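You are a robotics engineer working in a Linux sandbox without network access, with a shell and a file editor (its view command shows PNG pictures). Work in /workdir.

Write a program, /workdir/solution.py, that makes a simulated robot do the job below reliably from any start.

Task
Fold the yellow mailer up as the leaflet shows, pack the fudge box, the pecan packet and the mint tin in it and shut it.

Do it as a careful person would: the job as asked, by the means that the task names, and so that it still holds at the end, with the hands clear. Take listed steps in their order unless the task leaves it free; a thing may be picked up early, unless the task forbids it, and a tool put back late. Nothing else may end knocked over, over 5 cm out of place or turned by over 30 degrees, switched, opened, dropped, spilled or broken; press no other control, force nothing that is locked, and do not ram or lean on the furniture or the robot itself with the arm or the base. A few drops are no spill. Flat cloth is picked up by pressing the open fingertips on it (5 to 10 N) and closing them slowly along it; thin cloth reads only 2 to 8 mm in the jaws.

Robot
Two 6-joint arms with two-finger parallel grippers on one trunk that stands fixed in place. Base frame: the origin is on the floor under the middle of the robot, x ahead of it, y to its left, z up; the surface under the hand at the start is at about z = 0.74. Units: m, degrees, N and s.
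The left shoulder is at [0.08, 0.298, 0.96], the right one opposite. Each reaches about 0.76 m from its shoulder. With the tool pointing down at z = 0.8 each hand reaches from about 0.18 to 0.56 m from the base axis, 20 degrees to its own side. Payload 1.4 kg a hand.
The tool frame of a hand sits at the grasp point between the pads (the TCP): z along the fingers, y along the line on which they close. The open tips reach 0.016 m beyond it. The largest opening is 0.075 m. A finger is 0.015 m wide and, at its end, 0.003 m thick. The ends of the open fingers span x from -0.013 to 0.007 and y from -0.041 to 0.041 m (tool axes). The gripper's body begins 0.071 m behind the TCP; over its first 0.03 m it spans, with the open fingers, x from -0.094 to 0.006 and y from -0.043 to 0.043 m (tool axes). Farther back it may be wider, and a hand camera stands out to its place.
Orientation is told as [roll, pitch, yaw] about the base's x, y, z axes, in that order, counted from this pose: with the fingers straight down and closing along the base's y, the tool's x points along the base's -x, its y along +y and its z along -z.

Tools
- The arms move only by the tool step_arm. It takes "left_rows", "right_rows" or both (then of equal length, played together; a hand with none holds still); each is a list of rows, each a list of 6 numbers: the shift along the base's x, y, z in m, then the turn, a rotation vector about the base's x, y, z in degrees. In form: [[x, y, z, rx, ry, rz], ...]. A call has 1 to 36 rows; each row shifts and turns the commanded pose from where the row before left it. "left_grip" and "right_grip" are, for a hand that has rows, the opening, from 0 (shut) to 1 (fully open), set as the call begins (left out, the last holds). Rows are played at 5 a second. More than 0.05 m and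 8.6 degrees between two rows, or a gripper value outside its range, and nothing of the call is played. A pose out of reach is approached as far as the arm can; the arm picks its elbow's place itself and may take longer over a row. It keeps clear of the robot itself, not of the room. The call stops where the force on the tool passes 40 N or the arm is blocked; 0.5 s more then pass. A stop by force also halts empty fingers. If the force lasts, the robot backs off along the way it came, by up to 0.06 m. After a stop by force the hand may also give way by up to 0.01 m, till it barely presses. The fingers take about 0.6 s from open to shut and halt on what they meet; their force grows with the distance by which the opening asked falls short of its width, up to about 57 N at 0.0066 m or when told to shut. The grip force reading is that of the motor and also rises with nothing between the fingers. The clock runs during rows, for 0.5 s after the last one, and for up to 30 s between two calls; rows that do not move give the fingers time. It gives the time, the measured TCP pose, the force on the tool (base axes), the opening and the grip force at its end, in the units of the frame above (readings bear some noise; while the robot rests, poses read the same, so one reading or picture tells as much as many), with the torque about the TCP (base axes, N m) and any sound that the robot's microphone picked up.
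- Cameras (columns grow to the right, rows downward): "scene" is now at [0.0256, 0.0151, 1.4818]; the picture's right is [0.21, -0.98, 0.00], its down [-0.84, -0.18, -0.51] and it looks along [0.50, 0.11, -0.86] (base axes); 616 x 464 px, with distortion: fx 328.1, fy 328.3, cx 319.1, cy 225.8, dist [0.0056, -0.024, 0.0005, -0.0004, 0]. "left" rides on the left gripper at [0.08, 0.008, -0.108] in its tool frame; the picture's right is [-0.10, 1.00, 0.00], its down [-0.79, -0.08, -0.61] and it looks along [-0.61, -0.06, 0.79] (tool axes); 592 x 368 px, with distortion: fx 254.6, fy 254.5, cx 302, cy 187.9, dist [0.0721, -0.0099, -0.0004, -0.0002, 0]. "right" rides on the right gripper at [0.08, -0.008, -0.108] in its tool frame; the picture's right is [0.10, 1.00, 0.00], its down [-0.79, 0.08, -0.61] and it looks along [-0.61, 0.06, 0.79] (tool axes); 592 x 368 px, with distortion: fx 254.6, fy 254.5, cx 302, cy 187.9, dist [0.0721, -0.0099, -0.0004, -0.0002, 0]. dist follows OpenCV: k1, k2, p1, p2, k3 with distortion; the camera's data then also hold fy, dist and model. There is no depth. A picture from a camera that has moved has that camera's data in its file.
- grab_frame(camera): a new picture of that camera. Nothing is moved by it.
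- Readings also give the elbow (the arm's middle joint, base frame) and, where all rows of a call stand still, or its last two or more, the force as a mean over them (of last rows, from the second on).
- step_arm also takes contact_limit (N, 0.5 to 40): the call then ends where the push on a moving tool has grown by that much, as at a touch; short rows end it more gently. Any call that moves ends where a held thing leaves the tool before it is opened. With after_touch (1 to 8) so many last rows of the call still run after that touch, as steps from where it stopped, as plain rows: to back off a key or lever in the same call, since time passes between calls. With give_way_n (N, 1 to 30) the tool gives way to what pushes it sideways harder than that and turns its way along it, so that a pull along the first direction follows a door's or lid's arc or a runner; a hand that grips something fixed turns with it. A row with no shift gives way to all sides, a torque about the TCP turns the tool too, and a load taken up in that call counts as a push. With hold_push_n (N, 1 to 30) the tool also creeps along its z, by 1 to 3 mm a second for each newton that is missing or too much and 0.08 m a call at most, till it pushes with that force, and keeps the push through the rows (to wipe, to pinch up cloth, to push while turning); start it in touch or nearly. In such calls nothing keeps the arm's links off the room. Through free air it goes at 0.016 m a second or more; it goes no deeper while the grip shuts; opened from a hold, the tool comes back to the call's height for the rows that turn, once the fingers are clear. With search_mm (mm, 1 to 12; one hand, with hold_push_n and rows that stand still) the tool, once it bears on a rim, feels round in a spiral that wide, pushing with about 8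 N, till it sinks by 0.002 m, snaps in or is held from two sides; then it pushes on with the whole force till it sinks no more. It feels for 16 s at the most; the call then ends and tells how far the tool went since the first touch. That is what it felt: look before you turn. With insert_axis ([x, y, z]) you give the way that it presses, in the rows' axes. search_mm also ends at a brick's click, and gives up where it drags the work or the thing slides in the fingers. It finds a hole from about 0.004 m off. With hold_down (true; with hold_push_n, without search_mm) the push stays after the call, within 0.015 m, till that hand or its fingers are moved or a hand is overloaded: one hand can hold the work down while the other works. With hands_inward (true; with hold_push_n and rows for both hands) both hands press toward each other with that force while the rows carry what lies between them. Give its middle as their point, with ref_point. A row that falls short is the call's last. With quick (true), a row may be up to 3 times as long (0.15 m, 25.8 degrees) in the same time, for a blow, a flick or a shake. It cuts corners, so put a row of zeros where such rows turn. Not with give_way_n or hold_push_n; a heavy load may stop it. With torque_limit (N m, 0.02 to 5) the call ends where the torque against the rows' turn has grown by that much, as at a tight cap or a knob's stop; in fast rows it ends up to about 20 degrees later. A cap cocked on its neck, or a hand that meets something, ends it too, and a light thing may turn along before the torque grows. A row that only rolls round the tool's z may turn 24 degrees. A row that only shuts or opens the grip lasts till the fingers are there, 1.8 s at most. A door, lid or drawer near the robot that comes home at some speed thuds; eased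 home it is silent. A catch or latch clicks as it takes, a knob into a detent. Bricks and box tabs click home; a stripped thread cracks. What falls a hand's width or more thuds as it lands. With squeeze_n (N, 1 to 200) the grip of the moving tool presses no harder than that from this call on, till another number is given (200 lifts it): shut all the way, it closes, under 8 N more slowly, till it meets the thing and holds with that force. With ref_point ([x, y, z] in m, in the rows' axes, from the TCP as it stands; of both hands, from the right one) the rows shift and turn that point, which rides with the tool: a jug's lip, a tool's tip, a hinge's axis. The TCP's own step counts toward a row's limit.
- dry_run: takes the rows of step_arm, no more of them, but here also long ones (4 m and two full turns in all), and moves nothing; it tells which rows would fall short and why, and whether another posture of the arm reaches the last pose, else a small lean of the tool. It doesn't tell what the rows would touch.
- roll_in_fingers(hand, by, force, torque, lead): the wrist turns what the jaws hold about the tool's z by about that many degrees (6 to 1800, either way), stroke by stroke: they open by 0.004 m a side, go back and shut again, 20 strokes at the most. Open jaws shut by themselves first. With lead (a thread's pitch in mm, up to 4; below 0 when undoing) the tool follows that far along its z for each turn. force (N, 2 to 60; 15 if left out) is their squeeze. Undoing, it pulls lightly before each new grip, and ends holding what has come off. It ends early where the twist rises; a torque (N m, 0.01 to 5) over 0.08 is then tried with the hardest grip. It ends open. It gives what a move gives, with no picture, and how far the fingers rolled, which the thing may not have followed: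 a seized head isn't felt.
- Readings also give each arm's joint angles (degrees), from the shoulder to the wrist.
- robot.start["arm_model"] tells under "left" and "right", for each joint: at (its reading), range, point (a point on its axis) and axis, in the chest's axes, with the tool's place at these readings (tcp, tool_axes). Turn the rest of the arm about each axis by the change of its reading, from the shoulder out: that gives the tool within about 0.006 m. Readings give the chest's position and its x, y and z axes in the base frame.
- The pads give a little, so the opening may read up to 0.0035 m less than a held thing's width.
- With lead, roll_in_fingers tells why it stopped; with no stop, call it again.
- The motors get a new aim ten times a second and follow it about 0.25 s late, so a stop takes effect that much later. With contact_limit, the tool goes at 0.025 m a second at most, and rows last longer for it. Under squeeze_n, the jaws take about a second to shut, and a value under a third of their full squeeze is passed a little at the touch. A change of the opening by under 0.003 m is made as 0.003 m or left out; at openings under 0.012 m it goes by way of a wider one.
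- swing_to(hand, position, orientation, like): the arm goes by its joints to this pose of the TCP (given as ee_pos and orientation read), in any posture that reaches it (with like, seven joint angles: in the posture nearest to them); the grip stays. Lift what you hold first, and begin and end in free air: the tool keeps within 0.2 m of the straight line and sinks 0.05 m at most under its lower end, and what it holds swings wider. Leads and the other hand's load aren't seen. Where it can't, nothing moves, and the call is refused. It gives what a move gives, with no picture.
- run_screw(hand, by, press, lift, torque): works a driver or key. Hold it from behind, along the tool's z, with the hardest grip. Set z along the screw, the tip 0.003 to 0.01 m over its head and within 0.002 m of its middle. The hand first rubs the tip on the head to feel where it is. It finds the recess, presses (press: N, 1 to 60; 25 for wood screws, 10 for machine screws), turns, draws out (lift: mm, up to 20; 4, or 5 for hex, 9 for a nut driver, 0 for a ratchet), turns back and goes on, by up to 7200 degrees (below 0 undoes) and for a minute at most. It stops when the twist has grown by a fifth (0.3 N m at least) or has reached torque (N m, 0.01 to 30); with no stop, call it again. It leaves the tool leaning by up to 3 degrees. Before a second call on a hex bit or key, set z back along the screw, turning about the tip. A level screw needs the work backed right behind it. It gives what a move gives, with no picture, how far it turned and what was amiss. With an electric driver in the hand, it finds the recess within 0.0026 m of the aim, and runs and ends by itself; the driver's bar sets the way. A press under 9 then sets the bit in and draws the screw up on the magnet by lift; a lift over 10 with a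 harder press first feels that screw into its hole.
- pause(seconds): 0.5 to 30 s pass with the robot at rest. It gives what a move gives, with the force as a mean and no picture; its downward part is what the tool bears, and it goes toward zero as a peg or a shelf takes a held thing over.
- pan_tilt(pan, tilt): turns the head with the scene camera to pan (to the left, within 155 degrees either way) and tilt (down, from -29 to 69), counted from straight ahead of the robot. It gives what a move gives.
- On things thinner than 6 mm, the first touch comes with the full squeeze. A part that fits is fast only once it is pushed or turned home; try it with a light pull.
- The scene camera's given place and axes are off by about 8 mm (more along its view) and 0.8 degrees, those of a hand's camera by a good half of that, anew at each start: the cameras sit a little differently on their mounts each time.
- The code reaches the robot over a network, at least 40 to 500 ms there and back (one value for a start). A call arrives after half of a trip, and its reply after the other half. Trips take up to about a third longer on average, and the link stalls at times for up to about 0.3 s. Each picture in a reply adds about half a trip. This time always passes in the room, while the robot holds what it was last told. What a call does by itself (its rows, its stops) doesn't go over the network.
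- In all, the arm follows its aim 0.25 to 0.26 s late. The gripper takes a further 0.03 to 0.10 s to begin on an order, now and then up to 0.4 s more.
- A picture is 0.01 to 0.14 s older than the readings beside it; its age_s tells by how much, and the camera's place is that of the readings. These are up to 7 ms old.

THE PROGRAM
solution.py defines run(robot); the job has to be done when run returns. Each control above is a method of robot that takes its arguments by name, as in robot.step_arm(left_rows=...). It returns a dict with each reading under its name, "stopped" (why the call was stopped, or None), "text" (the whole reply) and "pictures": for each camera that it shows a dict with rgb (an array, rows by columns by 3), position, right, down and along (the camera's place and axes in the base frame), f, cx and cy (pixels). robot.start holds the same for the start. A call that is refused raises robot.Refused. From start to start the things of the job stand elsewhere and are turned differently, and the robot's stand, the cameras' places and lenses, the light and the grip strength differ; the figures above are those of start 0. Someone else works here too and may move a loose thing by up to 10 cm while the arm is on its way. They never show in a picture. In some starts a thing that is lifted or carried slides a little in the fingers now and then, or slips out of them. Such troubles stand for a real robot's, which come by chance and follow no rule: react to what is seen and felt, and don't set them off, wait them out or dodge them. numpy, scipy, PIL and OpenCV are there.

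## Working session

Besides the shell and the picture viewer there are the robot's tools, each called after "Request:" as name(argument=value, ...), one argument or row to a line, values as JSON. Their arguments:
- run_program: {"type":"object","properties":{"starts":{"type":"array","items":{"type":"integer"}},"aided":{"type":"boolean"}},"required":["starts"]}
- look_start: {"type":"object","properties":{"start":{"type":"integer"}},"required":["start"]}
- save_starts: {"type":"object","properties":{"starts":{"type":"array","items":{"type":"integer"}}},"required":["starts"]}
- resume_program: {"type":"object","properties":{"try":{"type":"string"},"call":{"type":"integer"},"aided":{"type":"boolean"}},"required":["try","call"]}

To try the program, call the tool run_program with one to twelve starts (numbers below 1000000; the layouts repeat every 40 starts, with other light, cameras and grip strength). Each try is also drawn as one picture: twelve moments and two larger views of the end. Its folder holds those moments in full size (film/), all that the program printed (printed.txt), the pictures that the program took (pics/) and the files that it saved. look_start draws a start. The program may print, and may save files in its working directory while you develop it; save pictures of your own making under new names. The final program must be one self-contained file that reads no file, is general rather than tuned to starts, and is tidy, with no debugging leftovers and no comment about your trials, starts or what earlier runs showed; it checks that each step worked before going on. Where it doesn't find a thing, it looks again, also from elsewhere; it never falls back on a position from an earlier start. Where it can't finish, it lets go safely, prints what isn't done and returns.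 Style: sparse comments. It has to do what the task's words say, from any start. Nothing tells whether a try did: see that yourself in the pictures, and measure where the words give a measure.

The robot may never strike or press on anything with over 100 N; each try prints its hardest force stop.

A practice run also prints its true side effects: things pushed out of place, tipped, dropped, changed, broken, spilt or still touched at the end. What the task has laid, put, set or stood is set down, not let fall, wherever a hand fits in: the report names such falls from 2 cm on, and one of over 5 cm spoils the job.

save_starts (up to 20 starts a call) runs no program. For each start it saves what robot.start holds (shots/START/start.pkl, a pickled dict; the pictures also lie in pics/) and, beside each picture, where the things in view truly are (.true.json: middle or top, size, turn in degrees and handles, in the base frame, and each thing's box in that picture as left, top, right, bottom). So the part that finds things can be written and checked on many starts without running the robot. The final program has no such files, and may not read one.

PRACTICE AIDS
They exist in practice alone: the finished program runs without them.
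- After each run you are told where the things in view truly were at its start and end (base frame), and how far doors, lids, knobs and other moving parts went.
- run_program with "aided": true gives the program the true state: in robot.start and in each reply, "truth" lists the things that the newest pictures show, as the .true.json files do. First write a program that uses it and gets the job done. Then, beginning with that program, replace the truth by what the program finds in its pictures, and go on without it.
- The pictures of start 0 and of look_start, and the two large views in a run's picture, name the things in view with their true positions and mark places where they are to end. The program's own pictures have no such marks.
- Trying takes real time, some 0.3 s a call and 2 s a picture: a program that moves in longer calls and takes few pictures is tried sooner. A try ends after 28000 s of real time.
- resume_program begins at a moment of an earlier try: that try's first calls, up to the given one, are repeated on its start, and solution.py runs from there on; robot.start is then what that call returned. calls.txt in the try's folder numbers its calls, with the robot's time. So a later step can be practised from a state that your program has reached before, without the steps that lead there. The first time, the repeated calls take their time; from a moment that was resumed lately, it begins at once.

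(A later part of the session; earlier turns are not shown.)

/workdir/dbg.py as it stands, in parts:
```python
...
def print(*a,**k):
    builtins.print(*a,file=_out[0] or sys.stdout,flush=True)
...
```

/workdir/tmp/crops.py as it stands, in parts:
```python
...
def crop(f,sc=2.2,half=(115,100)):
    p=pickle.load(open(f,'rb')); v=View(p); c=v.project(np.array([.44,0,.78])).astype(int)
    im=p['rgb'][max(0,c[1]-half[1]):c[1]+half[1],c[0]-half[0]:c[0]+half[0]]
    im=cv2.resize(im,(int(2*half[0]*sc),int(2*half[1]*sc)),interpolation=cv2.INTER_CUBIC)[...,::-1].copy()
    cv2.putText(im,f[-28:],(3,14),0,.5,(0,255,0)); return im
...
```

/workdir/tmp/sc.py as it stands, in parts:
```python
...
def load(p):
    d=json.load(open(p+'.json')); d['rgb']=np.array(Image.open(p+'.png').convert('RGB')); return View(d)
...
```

Request:
run_program(
  starts=[495294,797613,692050,725246,476088,742715,191241,66140,198007,650821,65898,271164],
)

```text
start 495294: the program ran to its end; ended at 1207 s after 574 calls; force stops 1, the hardest at 40 N; side effects: none; picture: runs/141_start495294/film.png
truly, at the start (base frame, m): yellow mailer middle [0.306, -0.138, 0.741], turned -100.0 degrees; fudge box middle [0.286, 0.324, 0.749], turned -148.0 degrees; yellow mailer inside top [0.31, -0.138, 0.743], turned -100.0 degrees; pecan packet middle [0.505, 0.129, 0.748], turned 16.0 degrees; mint tin middle [0.493, -0.42, 0.748], turned -90.0 degrees; yellow mailer back wall middle [0.392, -0.153, 0.741], turned to -0.0 degrees (shut 90.0, open 0.0); yellow mailer right back ear middle [0.37, -0.265, 0.741], turned to 0.0 degrees (shut 90.0, open 0.0); yellow mailer right outer wall middle [0.284, -0.261, 0.741], turned to -0.0 degrees (shut 90.0, open 0.0);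 yellow mailer left front ear middle [0.243, -0.01, 0.741], turned to -0.0 degrees (shut 90.0, open 0.0); yellow mailer lid middle [0.475, -0.168, 0.741], turned to -0.0 degrees (shut 90.0, open 0.0); yellow mailer right wall top middle [0.278, -0.297, 0.741], turned to 0.0 degrees (shut 90.0, open 0.0); yellow mailer left wall top middle [0.335, 0.022, 0.741], turned to 0.0 degrees (shut 90.0, open 0.0); yellow mailer left inner wall middle [0.342, 0.056, 0.741], turned to 0.0 degrees (shut 90.0, open 0.0); yellow mailer left outer wall middle [0.329, -0.014, 0.741], turned to -0.0 degrees (shut 90.0, open 0.0); yellow mailer right lid wing middle [0.456, -0.272, 0.741], turned to 0.0 degrees (shut 90.0, open 0.0); yellow mailer front wall middle [0.222, -0.122, 0.741], turned to 0.0 degrees (shut 90.0, open 0.0)
truly, at the end (base frame, m): yellow mailer middle [0.437, 0.008, 0.741], turned -84.0 degrees; pecan packet middle [0.445, -0.001, 0.769], turned 5.0 degrees
truly, parts that move: yellow mailer back wall turns from 90 (shut) to 0 (open) degrees: -0 at the start, -0.2 to 139.8 on the way, 91 at the end; yellow mailer right back ear turns from 90 (shut) to 0 (open) degrees: 0 at the start, -5.1 to 142.1 on the way, 90 at the end; yellow mailer right outer wall turns from 90 (shut) to 0 (open) degrees: -0 at the start, -1.8 to 90.4 on the way, 89.6 at the end; yellow mailer left front ear turns from 90 (shut) to 0 (open) degrees: -0 at the start, -18.1 to 152.3 on the way, 89.5 at the end; yellow mailer lid turns from 90 (shut) to 0 (open) degrees: -0 at the start, -1.6 to 91.5 on the way, 91.5 at the end; yellow mailer right wall top turns from 90 (shut) to 0 (open) degrees: 0 at the start, -3.3 to 99.1 on the way, 92.8 at the end; yellow mailer left wall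 top turns from 90 (shut) to 0 (open) degrees: 0 at the start, -4.6 to 99.4 on the way, 92.4 at the end; yellow mailer left inner wall turns from 90 (shut) to 0 (open) degrees: 0 at the start, -0.7 to 110 on the way, 86.9 at the end
The mailer is folded, packed and shut.

start 797613: the program ran to its end; ended at 1235 s after 563 calls; force stops 0; side effects: none; picture: runs/141_start797613/film.png
truly, at the start (base frame, m): yellow mailer middle [0.433, -0.024, 0.741], turned -77.0 degrees; fudge box middle [0.474, 0.325, 0.749], turned 24.0 degrees; yellow mailer inside top [0.437, -0.023, 0.743], turned -77.0 degrees; pecan packet middle [0.586, 0.284, 0.748], turned 68.0 degrees; mint tin middle [0.445, -0.349, 0.748], turned 52.0 degrees; yellow mailer front wall middle [0.349, -0.043, 0.741], turned to 0.0 degrees (shut 90.0, open 0.0); yellow mailer right front ear middle [0.375, -0.154, 0.741], turned to -0.0 degrees (shut 90.0, open 0.0); yellow mailer right outer wall middle [0.461, -0.147, 0.741], turned to -0.0 degrees (shut 90.0, open 0.0); yellow mailer left front ear middle [0.325, 0.068, 0.741], turned to -0.0 degrees (shut 90.0, open 0.0); yellow mailer right wall top middle [0.469, -0.182, 0.741], turned to 0.0 degrees (shut 90.0, open 0.0); yellow mailer right inner wall middle [0.476, -0.217, 0.741], turned to 0.0 degrees (shut 90.0, open 0.0); yellow mailer left outer wall middle [0.405, 0.099, 0.741], turned to -0.0 degrees (shut 90.0, open 0.0); yellow mailer back wall middle [0.518, -0.005, 0.741], turned to -0.0 degrees (shut 90.0, open 0.0); yellow mailer right back ear middle [0.541, -0.117, 0.741], turned to 0.0 degrees (shut 90.0, open 0.0); yellow mailer left wall top middle [0.397, 0.134, 0.741], turned to 0.0 degrees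 (shut 90.0, open 0.0); yellow mailer left back ear middle [0.491, 0.105, 0.741], turned to 0.0 degrees (shut 90.0, open 0.0)
truly, at the end (base frame, m): yellow mailer middle [0.45, 0.005, 0.741], turned -84.0 degrees; pecan packet middle [0.452, 0.0, 0.769], turned -175.0 degrees
truly, parts that move: yellow mailer front wall turns from 90 (shut) to 0 (open) degrees: 0 at the start, -0.9 to 140.8 on the way, 89.3 at the end; yellow mailer right front ear turns from 90 (shut) to 0 (open) degrees: -0 at the start, -8.1 to 150.3 on the way, 89.5 at the end; yellow mailer right outer wall turns from 90 (shut) to 0 (open) degrees: -0 at the start, -0.7 to 90.4 on the way, 89.6 at the end; yellow mailer left front ear turns from 90 (shut) to 0 (open) degrees: -0 at the start, -5.8 to 151.4 on the way, 89.5 at the end; yellow mailer right wall top turns from 90 (shut) to 0 (open) degrees: 0 at the start, -3.5 to 99.2 on the way, 92.5 at the end; yellow mailer right inner wall turns from 90 (shut) to 0 (open) degrees: 0 at the start, 0 to 111.2 on the way, 86.8 at the end; yellow mailer left outer wall turns from 90 (shut) to 0 (open) degrees: -0 at the start, -2.1 to 90.5 on the way, 89.6 at the end; yellow mailer back wall turns from 90 (shut) to 0 (open) degrees: -0 at the start, -0.2 to 140 on the way, 91 at the end
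The mailer is folded, packed and shut.

start 692050: the program ran to its end; ended at 1064 s after 621 calls; force stops 0; side effects: none; picture: runs/141_start692050/film.png
truly, at the start (base frame, m): yellow mailer middle [0.457, 0.037, 0.741], turned -83.0 degrees; fudge box middle [0.641, 0.367, 0.749], turned -85.0 degrees; yellow mailer inside top [0.461, 0.038, 0.743], turned -83.0 degrees; pecan packet middle [0.54, 0.277, 0.748], turned 72.0 degrees; mint tin middle [0.457, -0.327, 0.748], turned -22.0 degrees; yellow mailer right front ear middle [0.386, -0.086, 0.741], turned to -0.0 degrees (shut 90.0, open 0.0); yellow mailer front wall middle [0.371, 0.027, 0.741], turned to 0.0 degrees (shut 90.0, open 0.0); yellow mailer right outer wall middle [0.472, -0.088, 0.741], turned to -0.0 degrees (shut 90.0, open 0.0); yellow mailer right wall top middle [0.476, -0.123, 0.741], turned to 0.0 degrees (shut 90.0, open 0.0); yellow mailer right inner wall middle [0.48, -0.158, 0.741], turned to 0.0 degrees (shut 90.0, open 0.0); yellow mailer right back ear middle [0.555, -0.065, 0.741], turned to 0.0 degrees (shut 90.0, open 0.0); yellow mailer left front ear middle [0.359, 0.14, 0.741], turned to -0.0 degrees (shut 90.0, open 0.0); yellow mailer back wall middle [0.543, 0.048, 0.741], turned to -0.0 degrees (shut 90.0, open 0.0); yellow mailer left outer wall middle [0.442, 0.163, 0.741], turned to -0.0 degrees (shut 90.0, open 0.0); yellow mailer right lid wing middle [0.64, -0.047, 0.741], turned to 0.0 degrees (shut 90.0, open 0.0); yellow mailer left wall top middle [0.438, 0.198, 0.741], turned to 0.0 degrees (shut 90.0, open 0.0)
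truly, at the end (base frame, m): yellow mailer middle [0.432, 0.009, 0.741], turned -80.0 degrees; pecan packet middle [0.438, 0.008, 0.769], turned -170.0 degrees; yellow mailer left wall top middle [0.417, 0.098, 0.806], turned to 92.6 degrees (shut 90.0, open 0.0)
truly, parts that move: yellow mailer right front ear turns from 90 (shut) to 0 (open) degrees: -0 at the start, -14.3 to 145 on the way, 89.5 at the end; yellow mailer front wall turns from 90 (shut) to 0 (open) degrees: 0 at the start, -0.5 to 141.4 on the way, 89.3 at the end; yellow mailer right outer wall turns from 90 (shut) to 0 (open) degrees: -0 at the start, -0.6 to 90.4 on the way, 89.6 at the end; yellow mailer right wall top turns from 90 (shut) to 0 (open) degrees: 0 at the start, -3.5 to 99.3 on the way, 92.5 at the end; yellow mailer right inner wall turns from 90 (shut) to 0 (open) degrees: 0 at the start, -0.1 to 111.5 on the way, 86.9 at the end; yellow mailer right back ear turns from 90 (shut) to 0 (open) degrees: 0 at the start, -4.9 to 143.8 on the way, 89.5 at the end; yellow mailer left front ear turns from 90 (shut) to 0 (open) degrees: -0 at the start, -6.2 to 152.7 on the way, 89.5 at the end; yellow mailer back wall turns from 90 (shut) to 0 (open) degrees: -0 at the start, -0.3 to 139.8 on the way, 91 at the end
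The mailer is folded, packed and shut.

start 725246: the program ran to its end; ended at 1179 s after 576 calls; force stops 0; side effects: none; picture: runs/141_start725246/film.png
truly, at the start (base frame, m): yellow mailer middle [0.335, 0.0, 0.741], turned -86.0 degrees; fudge box middle [0.413, 0.23, 0.749], turned 84.0 degrees; yellow mailer inside top [0.339, 0.0, 0.743], turned -86.0 degrees; pecan packet middle [0.581, 0.24, 0.748], turned -137.0 degrees; mint tin middle [0.415, -0.377, 0.748], turned -81.0 degrees; yellow mailer left inner wall middle [0.323, 0.197, 0.741], turned to 0.0 degrees (shut 90.0, open 0.0); yellow mailer right outer wall middle [0.343, -0.126, 0.741], turned to -0.0 degrees (shut 90.0, open 0.0); yellow mailer left wall top middle [0.325, 0.161, 0.741], turned to 0.0 degrees (shut 90.0, open 0.0); yellow mailer right wall top middle [0.346, -0.162, 0.741], turned to 0.0 degrees (shut 90.0, open 0.0); yellow mailer right front ear middle [0.258, -0.119, 0.741], turned to -0.0 degrees (shut 90.0, open 0.0); yellow mailer left outer wall middle [0.328, 0.126, 0.741], turned to -0.0 degrees (shut 90.0, open 0.0); yellow mailer right inner wall middle [0.348, -0.197, 0.741], turned to 0.0 degrees (shut 90.0, open 0.0); yellow mailer left back ear middle [0.413, 0.119, 0.741], turned to 0.0 degrees (shut 90.0, open 0.0); yellow mailer right back ear middle [0.427, -0.108, 0.741], turned to 0.0 degrees (shut 90.0, open 0.0); yellow mailer left front ear middle [0.243, 0.108, 0.741], turned to -0.0 degrees (shut 90.0, open 0.0); yellow mailer front wall middle [0.249, -0.006, 0.741], turned to 0.0 degrees (shut 90.0, open 0.0)
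truly, at the end (base frame, m): yellow mailer middle [0.435, 0.018, 0.741], turned -80.0 degrees; pecan packet middle [0.438, 0.012, 0.769], turned -170.0 degrees; yellow mailer left wall top middle [0.419, 0.107, 0.806], turned to 92.6 degrees (shut 90.0, open 0.0)
truly, parts that move: yellow mailer left inner wall turns from 90 (shut) to 0 (open) degrees: 0 at the start, -0.9 to 111.7 on the way, 86.8 at the end; yellow mailer right outer wall turns from 90 (shut) to 0 (open) degrees: -0 at the start, -1.5 to 90.4 on the way, 89.6 at the end; yellow mailer left wall top turns from 90 (shut) to 0 (open) degrees: 0 at the start, -5.1 to 99.3 on the way, 92.6 at the end; yellow mailer right wall top turns from 90 (shut) to 0 (open) degrees: 0 at the start, -3.9 to 99.3 on the way, 93 at the end; yellow mailer right front ear turns from 90 (shut) to 0 (open) degrees: -0 at the start, -4.9 to 151.8 on the way, 89.5 at the end; yellow mailer left outer wall turns from 90 (shut) to 0 (open) degrees: -0 at the start, -0.1 to 90.5 on the way, 89.6 at the end; yellow mailer right inner wall turns from 90 (shut) to 0 (open) degrees: 0 at the start, 0 to 106.2 on the way, 86.3 at the end; yellow mailer left back ear turns from 90 (shut) to 0 (open) degrees: 0 at the start, -5.4 to 144.6 on the way, 89.5 at the end
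The mailer is folded, packed and shut.

start 476088: the program ran to its end; ended at 1013 s after 533 calls; force stops 0; side effects: none; picture: runs/141_start476088/film.png
truly, at the start (base frame, m): yellow mailer middle [0.411, 0.033, 0.741], turned 174.0 degrees; fudge box middle [0.244, 0.453, 0.749], turned -79.0 degrees; yellow mailer inside top [0.41, 0.029, 0.743], turned 174.0 degrees; pecan packet middle [0.563, 0.25, 0.748], turned -90.0 degrees; mint tin middle [0.238, -0.258, 0.748], turned 81.0 degrees; yellow mailer right back ear middle [0.288, -0.04, 0.741], turned to 0.0 degrees (shut 90.0, open 0.0); yellow mailer right lid wing middle [0.287, -0.126, 0.741], turned to 0.0 degrees (shut 90.0, open 0.0); yellow mailer right outer wall middle [0.286, 0.046, 0.741], turned to -0.0 degrees (shut 90.0, open 0.0); yellow mailer right wall top middle [0.25, 0.05, 0.741], turned to 0.0 degrees (shut 90.0, open 0.0); yellow mailer right inner wall middle [0.215, 0.054, 0.741], turned to 0.0 degrees (shut 90.0, open 0.0); yellow mailer back wall middle [0.401, -0.054, 0.741], turned to -0.0 degrees (shut 90.0, open 0.0); yellow mailer lid middle [0.392, -0.138, 0.741], turned to -0.0 degrees (shut 90.0, open 0.0); yellow mailer right front ear middle [0.307, 0.13, 0.741], turned to -0.0 degrees (shut 90.0, open 0.0); yellow mailer front wall middle [0.42, 0.118, 0.741], turned to 0.0 degrees (shut 90.0, open 0.0); yellow mailer tuck flap middle [0.383, -0.219, 0.741], turned to -0.0 degrees (shut 90.0, open 0.0); yellow mailer left back ear middle [0.515, -0.064, 0.741], turned to 0.0 degrees (shut 90.0, open 0.0)
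truly, at the end (base frame, m): yellow mailer middle [0.436, 0.002, 0.741], turned -88.0 degrees; pecan packet middle [0.439, -0.001, 0.769], turned -178.0 degrees; mint tin middle [0.446, 0.006, 0.786], turned 3.0 degrees
truly, parts that move: yellow mailer right back ear turns from 90 (shut) to 0 (open) degrees: 0 at the start, -13.6 to 145.4 on the way, 89.5 at the end; yellow mailer right lid wing turns from 90 (shut) to 0 (open) degrees: 0 at the start, 0 to 94.6 on the way, 89.1 at the end; yellow mailer right outer wall turns from 90 (shut) to 0 (open) degrees: -0 at the start, -2 to 90.5 on the way, 89.6 at the end; yellow mailer right wall top turns from 90 (shut) to 0 (open) degrees: 0 at the start, -2.4 to 99 on the way, 92.7 at the end; yellow mailer right inner wall turns from 90 (shut) to 0 (open) degrees: 0 at the start, -0.1 to 111.3 on the way, 86.7 at the end; yellow mailer back wall turns from 90 (shut) to 0 (open) degrees: -0 at the start, -0.2 to 140.3 on the way, 91 at the end; yellow mailer lid turns from 90 (shut) to 0 (open) degrees: -0 at the start, -0.9 to 91.5 on the way, 91.5 at the end; yellow mailer right front ear turns from 90 (shut) to 0 (open) degrees: -0 at the start, -8.1 to 142.2 on the way, 89.5 at the end
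The mailer is folded, packed and shut.

start 742715: the program ran to its end; ended at 1088 s after 615 calls; force stops 0; side effects: none; picture: runs/141_start742715/film.png
truly, at the start (base frame, m): yellow mailer middle [0.41, 0.08, 0.741], turned -88.0 degrees; fudge box middle [0.642, 0.264, 0.749], turned -66.0 degrees; yellow mailer inside top [0.414, 0.08, 0.743], turned -88.0 degrees; pecan packet middle [0.545, 0.286, 0.748], turned -91.0 degrees; mint tin middle [0.579, -0.119, 0.748], turned 179.0 degrees; yellow mailer right front ear middle [0.33, -0.038, 0.741], turned to -0.0 degrees (shut 90.0, open 0.0); yellow mailer front wall middle [0.324, 0.076, 0.741], turned to 0.0 degrees (shut 90.0, open 0.0); yellow mailer right outer wall middle [0.415, -0.046, 0.741], turned to -0.0 degrees (shut 90.0, open 0.0); yellow mailer right wall top middle [0.417, -0.082, 0.741], turned to 0.0 degrees (shut 90.0, open 0.0); yellow mailer right inner wall middle [0.418, -0.117, 0.741], turned to 0.0 degrees (shut 90.0, open 0.0); yellow mailer left front ear middle [0.32, 0.19, 0.741], turned to -0.0 degrees (shut 90.0, open 0.0); yellow mailer left wall top middle [0.403, 0.241, 0.741], turned to 0.0 degrees (shut 90.0, open 0.0); yellow mailer left inner wall middle [0.402, 0.277, 0.741], turned to 0.0 degrees (shut 90.0, open 0.0); yellow mailer left outer wall middle [0.405, 0.206, 0.741], turned to -0.0 degrees (shut 90.0, open 0.0); yellow mailer right back ear middle [0.5, -0.03, 0.741], turned to 0.0 degrees (shut 90.0, open 0.0); yellow mailer left back ear middle [0.49, 0.197, 0.741], turned to 0.0 degrees (shut 90.0, open 0.0)
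truly, at the end (base frame, m): yellow mailer middle [0.443, -0.003, 0.741], turned -90.0 degrees; pecan packet middle [0.441, -0.003, 0.769], turned 179.0 degrees
truly, parts that move: yellow mailer right front ear turns from 90 (shut) to 0 (open) degrees: -0 at the start, -5.5 to 153.7 on the way, 89.5 at the end; yellow mailer front wall turns from 90 (shut) to 0 (open) degrees: 0 at the start, 0 to 140.6 on the way, 89.3 at the end; yellow mailer right outer wall turns from 90 (shut) to 0 (open) degrees: -0 at the start, -3 to 90.4 on the way, 89.6 at the end; yellow mailer right wall top turns from 90 (shut) to 0 (open) degrees: 0 at the start, -3.7 to 99.2 on the way, 92.7 at the end; yellow mailer right inner wall turns from 90 (shut) to 0 (open) degrees: 0 at the start, 0 to 111.3 on the way, 86.7 at the end; yellow mailer left front ear turns from 90 (shut) to 0 (open) degrees: -0 at the start, -17.9 to 147.2 on the way, 89.5 at the end; yellow mailer left wall top turns from 90 (shut) to 0 (open) degrees: 0 at the start, -3.5 to 99.3 on the way, 92.2 at the end; yellow mailer left inner wall turns from 90 (shut) to 0 (open) degrees: 0 at the start, 0 to 108.7 on the way, 87.2 at the end
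The mailer is folded, packed and shut.

start 191241: the program ran to its end; ended at 963 s after 560 calls; force stops 0; side effects: none; picture: runs/141_start191241/film.png
truly, at the start (base frame, m): yellow mailer middle [0.518, -0.126, 0.741], turned 66.0 degrees; fudge box middle [0.485, 0.358, 0.749], turned -81.0 degrees; yellow mailer inside top [0.514, -0.124, 0.743], turned 66.0 degrees; pecan packet middle [0.347, 0.251, 0.748], turned -152.0 degrees; mint tin middle [0.363, -0.247, 0.748], turned -28.0 degrees; yellow mailer left back ear middle [0.395, -0.196, 0.741], turned to 0.0 degrees (shut 90.0, open 0.0); yellow mailer left lid wing middle [0.319, -0.154, 0.741], turned to 0.0 degrees (shut 90.0, open 0.0); yellow mailer left outer wall middle [0.468, -0.241, 0.741], turned to -0.0 degrees (shut 90.0, open 0.0); yellow mailer right lid wing middle [0.403, 0.04, 0.741], turned to 0.0 degrees (shut 90.0, open 0.0); yellow mailer left wall top middle [0.453, -0.274, 0.741], turned to 0.0 degrees (shut 90.0, open 0.0); yellow mailer back wall middle [0.439, -0.091, 0.741], turned to -0.0 degrees (shut 90.0, open 0.0); yellow mailer left inner wall middle [0.439, -0.306, 0.741], turned to 0.0 degrees (shut 90.0, open 0.0); yellow mailer tuck flap middle [0.287, -0.025, 0.741], turned to -0.0 degrees (shut 90.0, open 0.0); yellow mailer lid middle [0.361, -0.057, 0.741], turned to -0.0 degrees (shut 90.0, open 0.0); yellow mailer right back ear middle [0.486, 0.013, 0.741], turned to 0.0 degrees (shut 90.0, open 0.0); yellow mailer left front ear middle [0.551, -0.264, 0.741], turned to -0.0 degrees (shut 90.0, open 0.0)
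truly, at the end (base frame, m): yellow mailer middle [0.466, 0.004, 0.741], turned -90.0 degrees; pecan packet middle [0.47, -0.002, 0.769], turned 179.0 degrees
truly, parts that move: yellow mailer left back ear turns from 90 (shut) to 0 (open) degrees: 0 at the start, -5.2 to 147.3 on the way, 89.5 at the end; yellow mailer left lid wing turns from 90 (shut) to 0 (open) degrees: 0 at the start, -15.3 to 106.4 on the way, 88.4 at the end; yellow mailer left outer wall turns from 90 (shut) to 0 (open) degrees: -0 at the start, -0.1 to 90.5 on the way, 89.6 at the end; yellow mailer right lid wing turns from 90 (shut) to 0 (open) degrees: 0 at the start, -0.9 to 94.4 on the way, 89.1 at the end; yellow mailer left wall top turns from 90 (shut) to 0 (open) degrees: 0 at the start, -4.9 to 99.4 on the way, 91.5 at the end; yellow mailer back wall turns from 90 (shut) to 0 (open) degrees: -0 at the start, -0.3 to 139.9 on the way, 91 at the end; yellow mailer left inner wall turns from 90 (shut) to 0 (open) degrees: 0 at the start, -0.7 to 109.5 on the way, 87.8 at the end; yellow mailer tuck flap turns from 90 (shut) to 0 (open) degrees: -0 at the start, -0 to 117 on the way, 88.1 at the end
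The mailer is folded, packed and shut.

start 66140: the program ran to its end; ended at 1006 s after 519 calls; force stops 0; side effects: none; picture: runs/141_start66140/film.png
truly, at the start (base frame, m): yellow mailer middle [0.458, 0.163, 0.741], turned -161.0 degrees; fudge box middle [0.411, 0.481, 0.749], turned -149.0 degrees; yellow mailer inside top [0.46, 0.159, 0.743], turned -161.0 degrees; pecan packet middle [0.285, 0.364, 0.748], turned 79.0 degrees; mint tin middle [0.375, -0.236, 0.748], turned -43.0 degrees; yellow mailer right back ear middle [0.378, 0.045, 0.741], turned to 0.0 degrees (shut 90.0, open 0.0); yellow mailer right inner wall middle [0.272, 0.098, 0.741], turned to 0.0 degrees (shut 90.0, open 0.0); yellow mailer right lid wing middle [0.414, -0.034, 0.741], turned to 0.0 degrees (shut 90.0, open 0.0); yellow mailer right wall top middle [0.305, 0.11, 0.741], turned to 0.0 degrees (shut 90.0, open 0.0); yellow mailer right front ear middle [0.323, 0.206, 0.741], turned to -0.0 degrees (shut 90.0, open 0.0); yellow mailer front wall middle [0.43, 0.244, 0.741], turned to 0.0 degrees (shut 90.0, open 0.0); yellow mailer right outer wall middle [0.339, 0.122, 0.741], turned to -0.0 degrees (shut 90.0, open 0.0); yellow mailer back wall middle [0.486, 0.081, 0.741], turned to -0.0 degrees (shut 90.0, open 0.0); yellow mailer left front ear middle [0.538, 0.28, 0.741], turned to -0.0 degrees (shut 90.0, open 0.0); yellow mailer lid middle [0.514, 0.0, 0.741], turned to -0.0 degrees (shut 90.0, open 0.0); yellow mailer tuck flap middle [0.54, -0.076, 0.741], turned to -0.0 degrees (shut 90.0, open 0.0)
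truly, at the end (base frame, m): yellow mailer middle [0.45, 0.01, 0.741], turned -87.0 degrees; pecan packet middle [0.456, 0.007, 0.769], turned 3.0 degrees
truly, parts that move: yellow mailer right back ear turns from 90 (shut) to 0 (open) degrees: 0 at the start, -9.6 to 139.8 on the way, 89.5 at the end; yellow mailer right inner wall turns from 90 (shut) to 0 (open) degrees: 0 at the start, -0.1 to 109.6 on the way, 86.5 at the end; yellow mailer right lid wing turns from 90 (shut) to 0 (open) degrees: 0 at the start, -4.6 to 96.3 on the way, 89.1 at the end; yellow mailer right wall top turns from 90 (shut) to 0 (open) degrees: 0 at the start, -1.5 to 98.3 on the way, 92.6 at the end; yellow mailer right front ear turns from 90 (shut) to 0 (open) degrees: -0 at the start, -7.1 to 149.7 on the way, 89.5 at the end; yellow mailer front wall turns from 90 (shut) to 0 (open) degrees: 0 at the start, 0 to 140.6 on the way, 89.3 at the end; yellow mailer right outer wall turns from 90 (shut) to 0 (open) degrees: -0 at the start, -4.6 to 90.4 on the way, 89.6 at the end; yellow mailer back wall turns from 90 (shut) to 0 (open) degrees: -0 at the start, -0.2 to 140.3 on the way, 91 at the end
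The mailer is folded, packed and shut.

start 198007: the program ran to its end; ended at 964 s after 549 calls; force stops 0; side effects: none; picture: runs/141_start198007/film.png
truly, at the start (base frame, m): yellow mailer middle [0.437, -0.131, 0.741], turned -41.0 degrees; fudge box middle [0.366, 0.267, 0.749], turned -90.0 degrees; yellow mailer inside top [0.439, -0.128, 0.743], turned -41.0 degrees; pecan packet middle [0.549, 0.304, 0.748], turned -45.0 degrees; mint tin middle [0.49, -0.364, 0.748], turned -134.0 degrees; yellow mailer left inner wall middle [0.288, -0.001, 0.741], turned to -0.0 degrees (shut 90.0, open 0.0); yellow mailer left wall top middle [0.315, -0.024, 0.741], turned to -0.0 degrees (shut 90.0, open 0.0); yellow mailer left back ear middle [0.407, 0.008, 0.741], turned to 0.0 degrees (shut 90.0, open 0.0); yellow mailer left outer wall middle [0.342, -0.048, 0.741], turned to -0.0 degrees (shut 90.0, open 0.0); yellow mailer left lid wing middle [0.47, 0.068, 0.741], turned to 0.0 degrees (shut 90.0, open 0.0); yellow mailer left front ear middle [0.295, -0.12, 0.741], turned to -0.0 degrees (shut 90.0, open 0.0); yellow mailer front wall middle [0.38, -0.196, 0.741], turned to 0.0 degrees (shut 90.0, open 0.0); yellow mailer back wall middle [0.494, -0.065, 0.741], turned to -0.0 degrees (shut 90.0, open 0.0); yellow mailer lid middle [0.55, -0.002, 0.741], turned to -0.0 degrees (shut 90.0, open 0.0); yellow mailer right front ear middle [0.466, -0.27, 0.741], turned to -0.0 degrees (shut 90.0, open 0.0); yellow mailer tuck flap middle [0.603, 0.06, 0.741], turned to -0.0 degrees (shut 90.0, open 0.0)
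truly, at the end (base frame, m): yellow mailer middle [0.456, -0.008, 0.741], turned -89.0 degrees; pecan packet middle [0.461, -0.013, 0.769], turned 0.0 degrees
truly, parts that move: yellow mailer left inner wall turns from 90 (shut) to 0 (open) degrees: -0 at the start, -0 to 110.4 on the way, 86.9 at the end; yellow mailer left wall top turns from 90 (shut) to 0 (open) degrees: -0 at the start, -3.8 to 99 on the way, 92.5 at the end; yellow mailer left back ear turns from 90 (shut) to 0 (open) degrees: 0 at the start, -10.7 to 141.5 on the way, 89.5 at the end; yellow mailer left outer wall turns from 90 (shut) to 0 (open) degrees: -0 at the start, -1.2 to 90.5 on the way, 89.6 at the end; yellow mailer left lid wing turns from 90 (shut) to 0 (open) degrees: 0 at the start, 0 to 99.2 on the way, 89.1 at the end; yellow mailer left front ear turns from 90 (shut) to 0 (open) degrees: -0 at the start, -13.9 to 144.6 on the way, 89.5 at the end; yellow mailer front wall turns from 90 (shut) to 0 (open) degrees: 0 at the start, -0.4 to 141.1 on the way, 89.3 at the end; yellow mailer back wall turns from 90 (shut) to 0 (open) degrees: -0 at the start, -0.1 to 140.3 on the way, 91 at the end
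The mailer is folded, packed and shut.

start 650821: the program ran to its end; ended at 920 s after 523 calls; force stops 0; side effects: none; picture: runs/141_start650821/film.png
truly, at the start (base frame, m): yellow mailer middle [0.441, 0.031, 0.741], turned -105.0 degrees; fudge box middle [0.411, 0.408, 0.749], turned 101.0 degrees; yellow mailer inside top [0.444, 0.03, 0.743], turned -105.0 degrees; pecan packet middle [0.609, 0.298, 0.748], turned 125.0 degrees; mint tin middle [0.5, -0.311, 0.748], turned 60.0 degrees; yellow mailer left front ear middle [0.389, 0.163, 0.741], turned to -0.0 degrees (shut 90.0, open 0.0); yellow mailer left inner wall middle [0.493, 0.221, 0.741], turned to 0.0 degrees (shut 90.0, open 0.0); yellow mailer right front ear middle [0.328, -0.056, 0.741], turned to -0.0 degrees (shut 90.0, open 0.0); yellow mailer left wall top middle [0.483, 0.187, 0.741], turned to 0.0 degrees (shut 90.0, open 0.0); yellow mailer left outer wall middle [0.474, 0.153, 0.741], turned to -0.0 degrees (shut 90.0, open 0.0); yellow mailer right wall top middle [0.398, -0.125, 0.741], turned to 0.0 degrees (shut 90.0, open 0.0); yellow mailer right outer wall middle [0.407, -0.09, 0.741], turned to -0.0 degrees (shut 90.0, open 0.0); yellow mailer right inner wall middle [0.389, -0.159, 0.741], turned to 0.0 degrees (shut 90.0, open 0.0); yellow mailer front wall middle [0.357, 0.054, 0.741], turned to 0.0 degrees (shut 90.0, open 0.0); yellow mailer left back ear middle [0.553, 0.118, 0.741], turned to 0.0 degrees (shut 90.0, open 0.0); yellow mailer right back ear middle [0.493, -0.101, 0.741], turned to 0.0 degrees (shut 90.0, open 0.0)
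truly, at the end (base frame, m): yellow mailer middle [0.45, 0.002, 0.741], turned -87.0 degrees; pecan packet middle [0.453, 0.002, 0.769], turned -178.0 degrees; mint tin middle [0.45, 0.006, 0.786], turned 4.0 degrees
truly, parts that move: yellow mailer left front ear turns from 90 (shut) to 0 (open) degrees: -0 at the start, -5.8 to 152 on the way, 89.5 at the end; yellow mailer left inner wall turns from 90 (shut) to 0 (open) degrees: 0 at the start, -0.8 to 105.8 on the way, 86.8 at the end; yellow mailer right front ear turns from 90 (shut) to 0 (open) degrees: -0 at the start, -15.1 to 146.6 on the way, 89.5 at the end; yellow mailer left wall top turns from 90 (shut) to 0 (open) degrees: 0 at the start, -3.4 to 99.3 on the way, 92.5 at the end; yellow mailer left outer wall turns from 90 (shut) to 0 (open) degrees: -0 at the start, -2.3 to 90.5 on the way, 89.6 at the end; yellow mailer right wall top turns from 90 (shut) to 0 (open) degrees: 0 at the start, -3.3 to 99 on the way, 92.7 at the end; yellow mailer right outer wall turns from 90 (shut) to 0 (open) degrees: -0 at the start, -0.6 to 90.4 on the way, 89.6 at the end; yellow mailer right inner wall turns from 90 (shut) to 0 (open) degrees: 0 at the start, -0.1 to 111 on the way, 86.7 at the end
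The mailer is folded, packed and shut.

start 65898: the program ran to its end; ended at 1146 s after 541 calls; force stops 0; side effects: none; picture: runs/141_start65898/film.png
truly, at the start (base frame, m): yellow mailer middle [0.327, -0.004, 0.741], turned -119.0 degrees; fudge box middle [0.384, 0.444, 0.749], turned -22.0 degrees; yellow mailer inside top [0.331, -0.006, 0.743], turned -119.0 degrees; pecan packet middle [0.547, 0.346, 0.748], turned -24.0 degrees; mint tin middle [0.401, -0.345, 0.748], turned 93.0 degrees; yellow mailer right front ear middle [0.198, -0.063, 0.741], turned to -0.0 degrees (shut 90.0, open 0.0); yellow mailer front wall middle [0.251, 0.038, 0.741], turned to 0.0 degrees (shut 90.0, open 0.0); yellow mailer right outer wall middle [0.267, -0.114, 0.741], turned to -0.0 degrees (shut 90.0, open 0.0); yellow mailer right wall top middle [0.25, -0.146, 0.741], turned to 0.0 degrees (shut 90.0, open 0.0); yellow mailer right back ear middle [0.348, -0.144, 0.741], turned to 0.0 degrees (shut 90.0, open 0.0); yellow mailer back wall middle [0.403, -0.045, 0.741], turned to -0.0 degrees (shut 90.0, open 0.0); yellow mailer right inner wall middle [0.233, -0.177, 0.741], turned to 0.0 degrees (shut 90.0, open 0.0); yellow mailer left front ear middle [0.307, 0.137, 0.741], turned to -0.0 degrees (shut 90.0, open 0.0); yellow mailer left outer wall middle [0.387, 0.107, 0.741], turned to -0.0 degrees (shut 90.0, open 0.0); yellow mailer left wall top middle [0.404, 0.139, 0.741], turned to 0.0 degrees (shut 90.0, open 0.0); yellow mailer left inner wall middle [0.421, 0.17, 0.741], turned to 0.0 degrees (shut 90.0, open 0.0)
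truly, at the end (base frame, m): yellow mailer middle [0.441, -0.015, 0.741], turned -90.0 degrees; pecan packet middle [0.439, -0.015, 0.769], turned -1.0 degrees
truly, parts that move: yellow mailer right front ear turns from 90 (shut) to 0 (open) degrees: -0 at the start, -19.8 to 146.6 on the way, 89.5 at the end; yellow mailer front wall turns from 90 (shut) to 0 (open) degrees: 0 at the start, 0 to 140.2 on the way, 89.3 at the end; yellow mailer right outer wall turns from 90 (shut) to 0 (open) degrees: -0 at the start, -0.8 to 90.5 on the way, 89.6 at the end; yellow mailer right wall top turns from 90 (shut) to 0 (open) degrees: 0 at the start, -4 to 99.1 on the way, 92.6 at the end; yellow mailer right back ear turns from 90 (shut) to 0 (open) degrees: 0 at the start, -4.5 to 142.3 on the way, 89.5 at the end; yellow mailer back wall turns from 90 (shut) to 0 (open) degrees: -0 at the start, -0.4 to 139.5 on the way, 91.1 at the end; yellow mailer right inner wall turns from 90 (shut) to 0 (open) degrees: 0 at the start, 0 to 111 on the way, 86.5 at the end; yellow mailer left front ear turns from 90 (shut) to 0 (open) degrees: -0 at the start, -5 to 148.2 on the way, 89.5 at the end
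The mailer is folded, packed and shut.

start 271164: the program ran to its end; ended at 1054 s after 584 calls; force stops 0; side effects: none; picture: runs/141_start271164/film.png
truly, at the start (base frame, m): yellow mailer middle [0.398, 0.005, 0.741], turned -167.0 degrees; fudge box middle [0.494, 0.411, 0.749], turned 131.0 degrees; yellow mailer inside top [0.399, 0.001, 0.743], turned -167.0 degrees; pecan packet middle [0.478, 0.261, 0.748], turned -143.0 degrees; mint tin middle [0.238, -0.207, 0.748], turned -129.0 degrees; yellow mailer right outer wall middle [0.275, -0.022, 0.741], turned to -0.0 degrees (shut 90.0, open 0.0); yellow mailer right wall top middle [0.24, -0.03, 0.741], turned to 0.0 degrees (shut 90.0, open 0.0); yellow mailer right inner wall middle [0.206, -0.038, 0.741], turned to 0.0 degrees (shut 90.0, open 0.0); yellow mailer right front ear middle [0.268, 0.063, 0.741], turned to -0.0 degrees (shut 90.0, open 0.0); yellow mailer right back ear middle [0.306, -0.103, 0.741], turned to 0.0 degrees (shut 90.0, open 0.0); yellow mailer front wall middle [0.379, 0.089, 0.741], turned to 0.0 degrees (shut 90.0, open 0.0); yellow mailer back wall middle [0.417, -0.079, 0.741], turned to -0.0 degrees (shut 90.0, open 0.0); yellow mailer left front ear middle [0.49, 0.113, 0.741], turned to -0.0 degrees (shut 90.0, open 0.0); yellow mailer right lid wing middle [0.332, -0.185, 0.741], turned to 0.0 degrees (shut 90.0, open 0.0); yellow mailer lid middle [0.435, -0.162, 0.741], turned to -0.0 degrees (shut 90.0, open 0.0); yellow mailer left outer wall middle [0.521, 0.033, 0.741], turned to -0.0 degrees (shut 90.0, open 0.0)
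truly, at the end (base frame, m): yellow mailer middle [0.441, -0.007, 0.741], turned -92.0 degrees; pecan packet middle [0.448, -0.014, 0.769], turned 177.0 degrees
truly, parts that move: yellow mailer right outer wall turns from 90 (shut) to 0 (open) degrees: -0 at the start, -2.2 to 90.5 on the way, 89.6 at the end; yellow mailer right wall top turns from 90 (shut) to 0 (open) degrees: 0 at the start, -3.9 to 98.7 on the way, 92.7 at the end; yellow mailer right inner wall turns from 90 (shut) to 0 (open) degrees: 0 at the start, 0 to 103.9 on the way, 86.6 at the end; yellow mailer right front ear turns from 90 (shut) to 0 (open) degrees: -0 at the start, -5.8 to 154.7 on the way, 89.5 at the end; yellow mailer right back ear turns from 90 (shut) to 0 (open) degrees: 0 at the start, -5.1 to 145.2 on the way, 89.5 at the end; yellow mailer front wall turns from 90 (shut) to 0 (open) degrees: 0 at the start, 0 to 140.7 on the way, 89.3 at the end; yellow mailer back wall turns from 90 (shut) to 0 (open) degrees: -0 at the start, -0.1 to 140.1 on the way, 91 at the end; yellow mailer left front ear turns from 90 (shut) to 0 (open) degrees: -0 at the start, -7.6 to 155 on the way, 89.5 at the end
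The mailer is folded, packed and shut.
```

```bash
cd /workdir; cmp solution.py tmp/final_141.py && echo same; python3 - <<'E'
from PIL import Image, ImageDraw
import glob
ns=[495294, 797613, 692050, 725246, 476088, 742715, 191241, 66140, 198007, 650821, 65898, 271164]
W=Image.new('RGB',(3*600,4*300))
for i,n in enumerate(ns):
    im=Image.open(sorted(glob.glob(f'runs/141_start{n}/film/*.png'))[-1]).convert('RGB'); w,h=im.size
    im=im.crop((int(w*.17),int(h*.22),int(w*.83),int(h*.75))).resize((600,300),Image.LANCZOS)
    ImageDraw.Draw(im).text((4,4),str(n),fill='red')
    W.paste(im,((i%3)*600,(i//3)*300))
W.save('tmp/ends141.png')
import numpy as np, pickle
for n in ns[:2]: print(n,[f.split('/')[-1] for f in sorted(glob.glob(f'runs/141_start{n}/pics/*.png'))][-45:])
E
```

```text
same
495294 ['217_scene.png', '219_scene.png', '225_scene.png', '249_scene.png', '256_scene.png', '263_scene.png', '276_scene.png', '278_scene.png', '284_scene.png', '300_scene.png', '307_scene.png', '314_scene.png', '321_scene.png', '331_scene.png', '342_scene.png', '373_scene.png', '383_scene.png', '424_scene.png', '432_scene.png', '433_scene.png', '434_scene.png', '440_left.png', '447_scene.png', '455_scene.png', '456_scene.png', '457_scene.png', '458_scene.png', '464_left.png', '471_scene.png', '479_scene.png', '480_scene.png', '481_scene.png', '482_scene.png', '488_right.png', '495_scene.png', '503_scene.png', '504_scene.png', '506_scene.png', '524_scene.png', '534_scene.png', '543_right.png', '552_right.png', '574_right.png', '599_right.png', '608_right.png']
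797613 ['228_scene.png', '230_scene.png', '232_scene.png', '239_scene.png', '255_scene.png', '262_scene.png', '269_scene.png', '282_scene.png', '284_scene.png', '290_scene.png', '306_scene.png', '313_scene.png', '320_scene.png', '327_scene.png', '337_scene.png', '348_scene.png', '380_scene.png', '390_scene.png', '422_scene.png', '430_scene.png', '431_scene.png', '432_scene.png', '438_left.png', '445_scene.png', '453_scene.png', '454_scene.png', '455_scene.png', '456_scene.png', '462_left.png', '469_scene.png', '477_scene.png', '478_scene.png', '479_scene.png', '480_scene.png', '486_right.png', '493_scene.png', '501_scene.png', '502_scene.png', '504_scene.png', '522_scene.png', '531_right.png', '540_right.png', '561_right.png', '586_right.png', '595_right.png']
```

View /workdir/tmp/ends141.png

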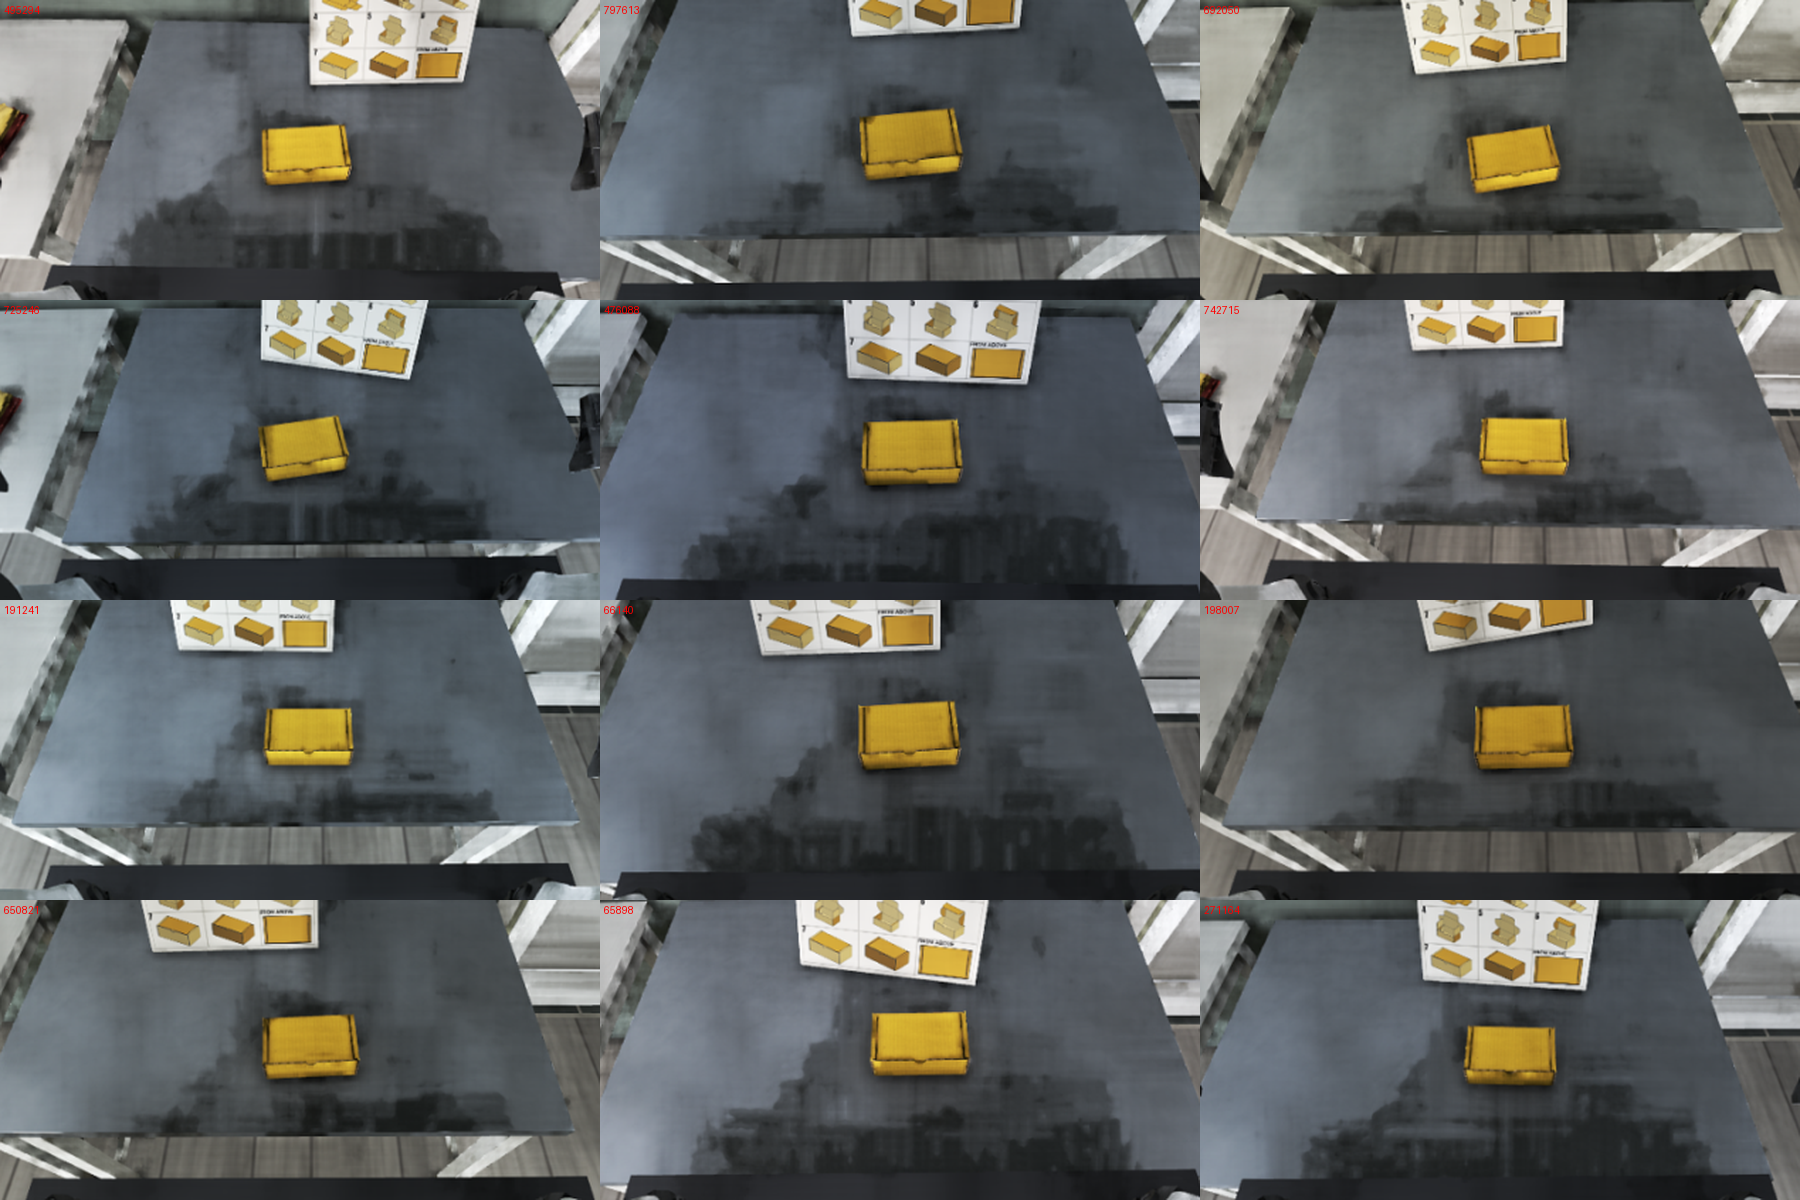

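```bash
cd /workdir; python3 - <<'E'
from PIL import Image, ImageDraw
import glob,re,json,numpy as np
ns=[495294, 797613, 692050, 725246, 476088, 742715, 191241, 66140, 198007, 650821, 65898, 271164]
W=Image.new('RGB',(9*190,4*190))
for i,n in enumerate(ns):
    fs=sorted(glob.glob(f'runs/141_start{n}/pics/*.png'),key=lambda f:int(f.split('/')[-1].split('_')[0]))
    kinds=''.join(f.split('_')[-1][0] for f in fs)
    tail=re.search(r'[sr]*?(r+)$',kinds); end=len(kinds.rstrip('r'))
    hands=[k for k in range(end) if kinds[k]!='s']
    print(n,kinds)
    for j,k in enumerate(hands[-3:]):
        f=fs[k+3]; c=json.load(open(f[:-4]+'.json')); d=np.array([.45,0,.78])-c['position']
        u=c['cx']+c['f']*(d@c['right'])/(d@c['along']); v=c['cy']+c['f']*(d@c['down'])/(d@c['along'])
        im=Image.open(f).convert('RGB').crop((int(u-50),int(v-55),int(u+50),int(v+45))).resize((190,190),Image.LANCZOS)
        ImageDraw.Draw(im).text((3,3),f'{n} {j+1}',fill='red')
        W.paste(im,(((i%3)*3+j)*190,(i//3)*190))
W.save('tmp/packs141.png')
E
```

```text
495294 slrslslslslslsrsrsrsrsrsssslslssssssssssssssssssssssssssssssssssssslssssslsssssrssssssrrrrr
797613 slrslslslslslsrsrsrsrsrsssslslsssssssssssssssssssssssssssssssssssssslssssslsssssrsssssrrrrr
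692050 slrslslslslslsrsrsrsrsrsssslsrsssrsssssssssssssssssssssssssssssssssssslsslssssslsssssrssssrsssssrrrrr
725246 slrslslslslslsrsrsrsrsrsssslslsssssssssssssssssssssssssssssssssssssssslssssslsssssrsssssrrrrr
476088 slrslslslslslsrsrsrsrsrssssrslsssssssssssssssssssssssssssssssssslssssslsssssrsssssrrrrr
742715 slrslslslslslsrsrsrsrsrssssrslsssslrlsslssssssssssssssssssssssssssssssssssslssssslsssssrsssssrrrrr
191241 slrslslslslslsrsrsrsrsrsssslsrssssssssssssssssssssssssssssssssslssssslsssssrsssssrrrrr
66140 slrslslslslslsrsrsrsrsrssssrssssssssssssssssssssssssssssssssslssssslsssssrsssssrrrrr
198007 slrslslslslslsrsrsrsrsrsssslsrssssssssssssssssssssssssssssssssslssssslsssssrsssssrrrrr
650821 slrslslslslslsrsrsrsrsrssssrssssssssssssssssssssssssssssssssssslssssslsssssrsssssrrrrr
65898 slrslslslslslsrsrsrsrsrssssrssssssssssssssssssssssssssssssssssssslssssslsssssrsssssrrrrr
271164 slrslslslslslsrsrsrsrsrssssrslssssssssssssssssssssssssssssssssssssslssssslsssssrsssssrrrrr
```

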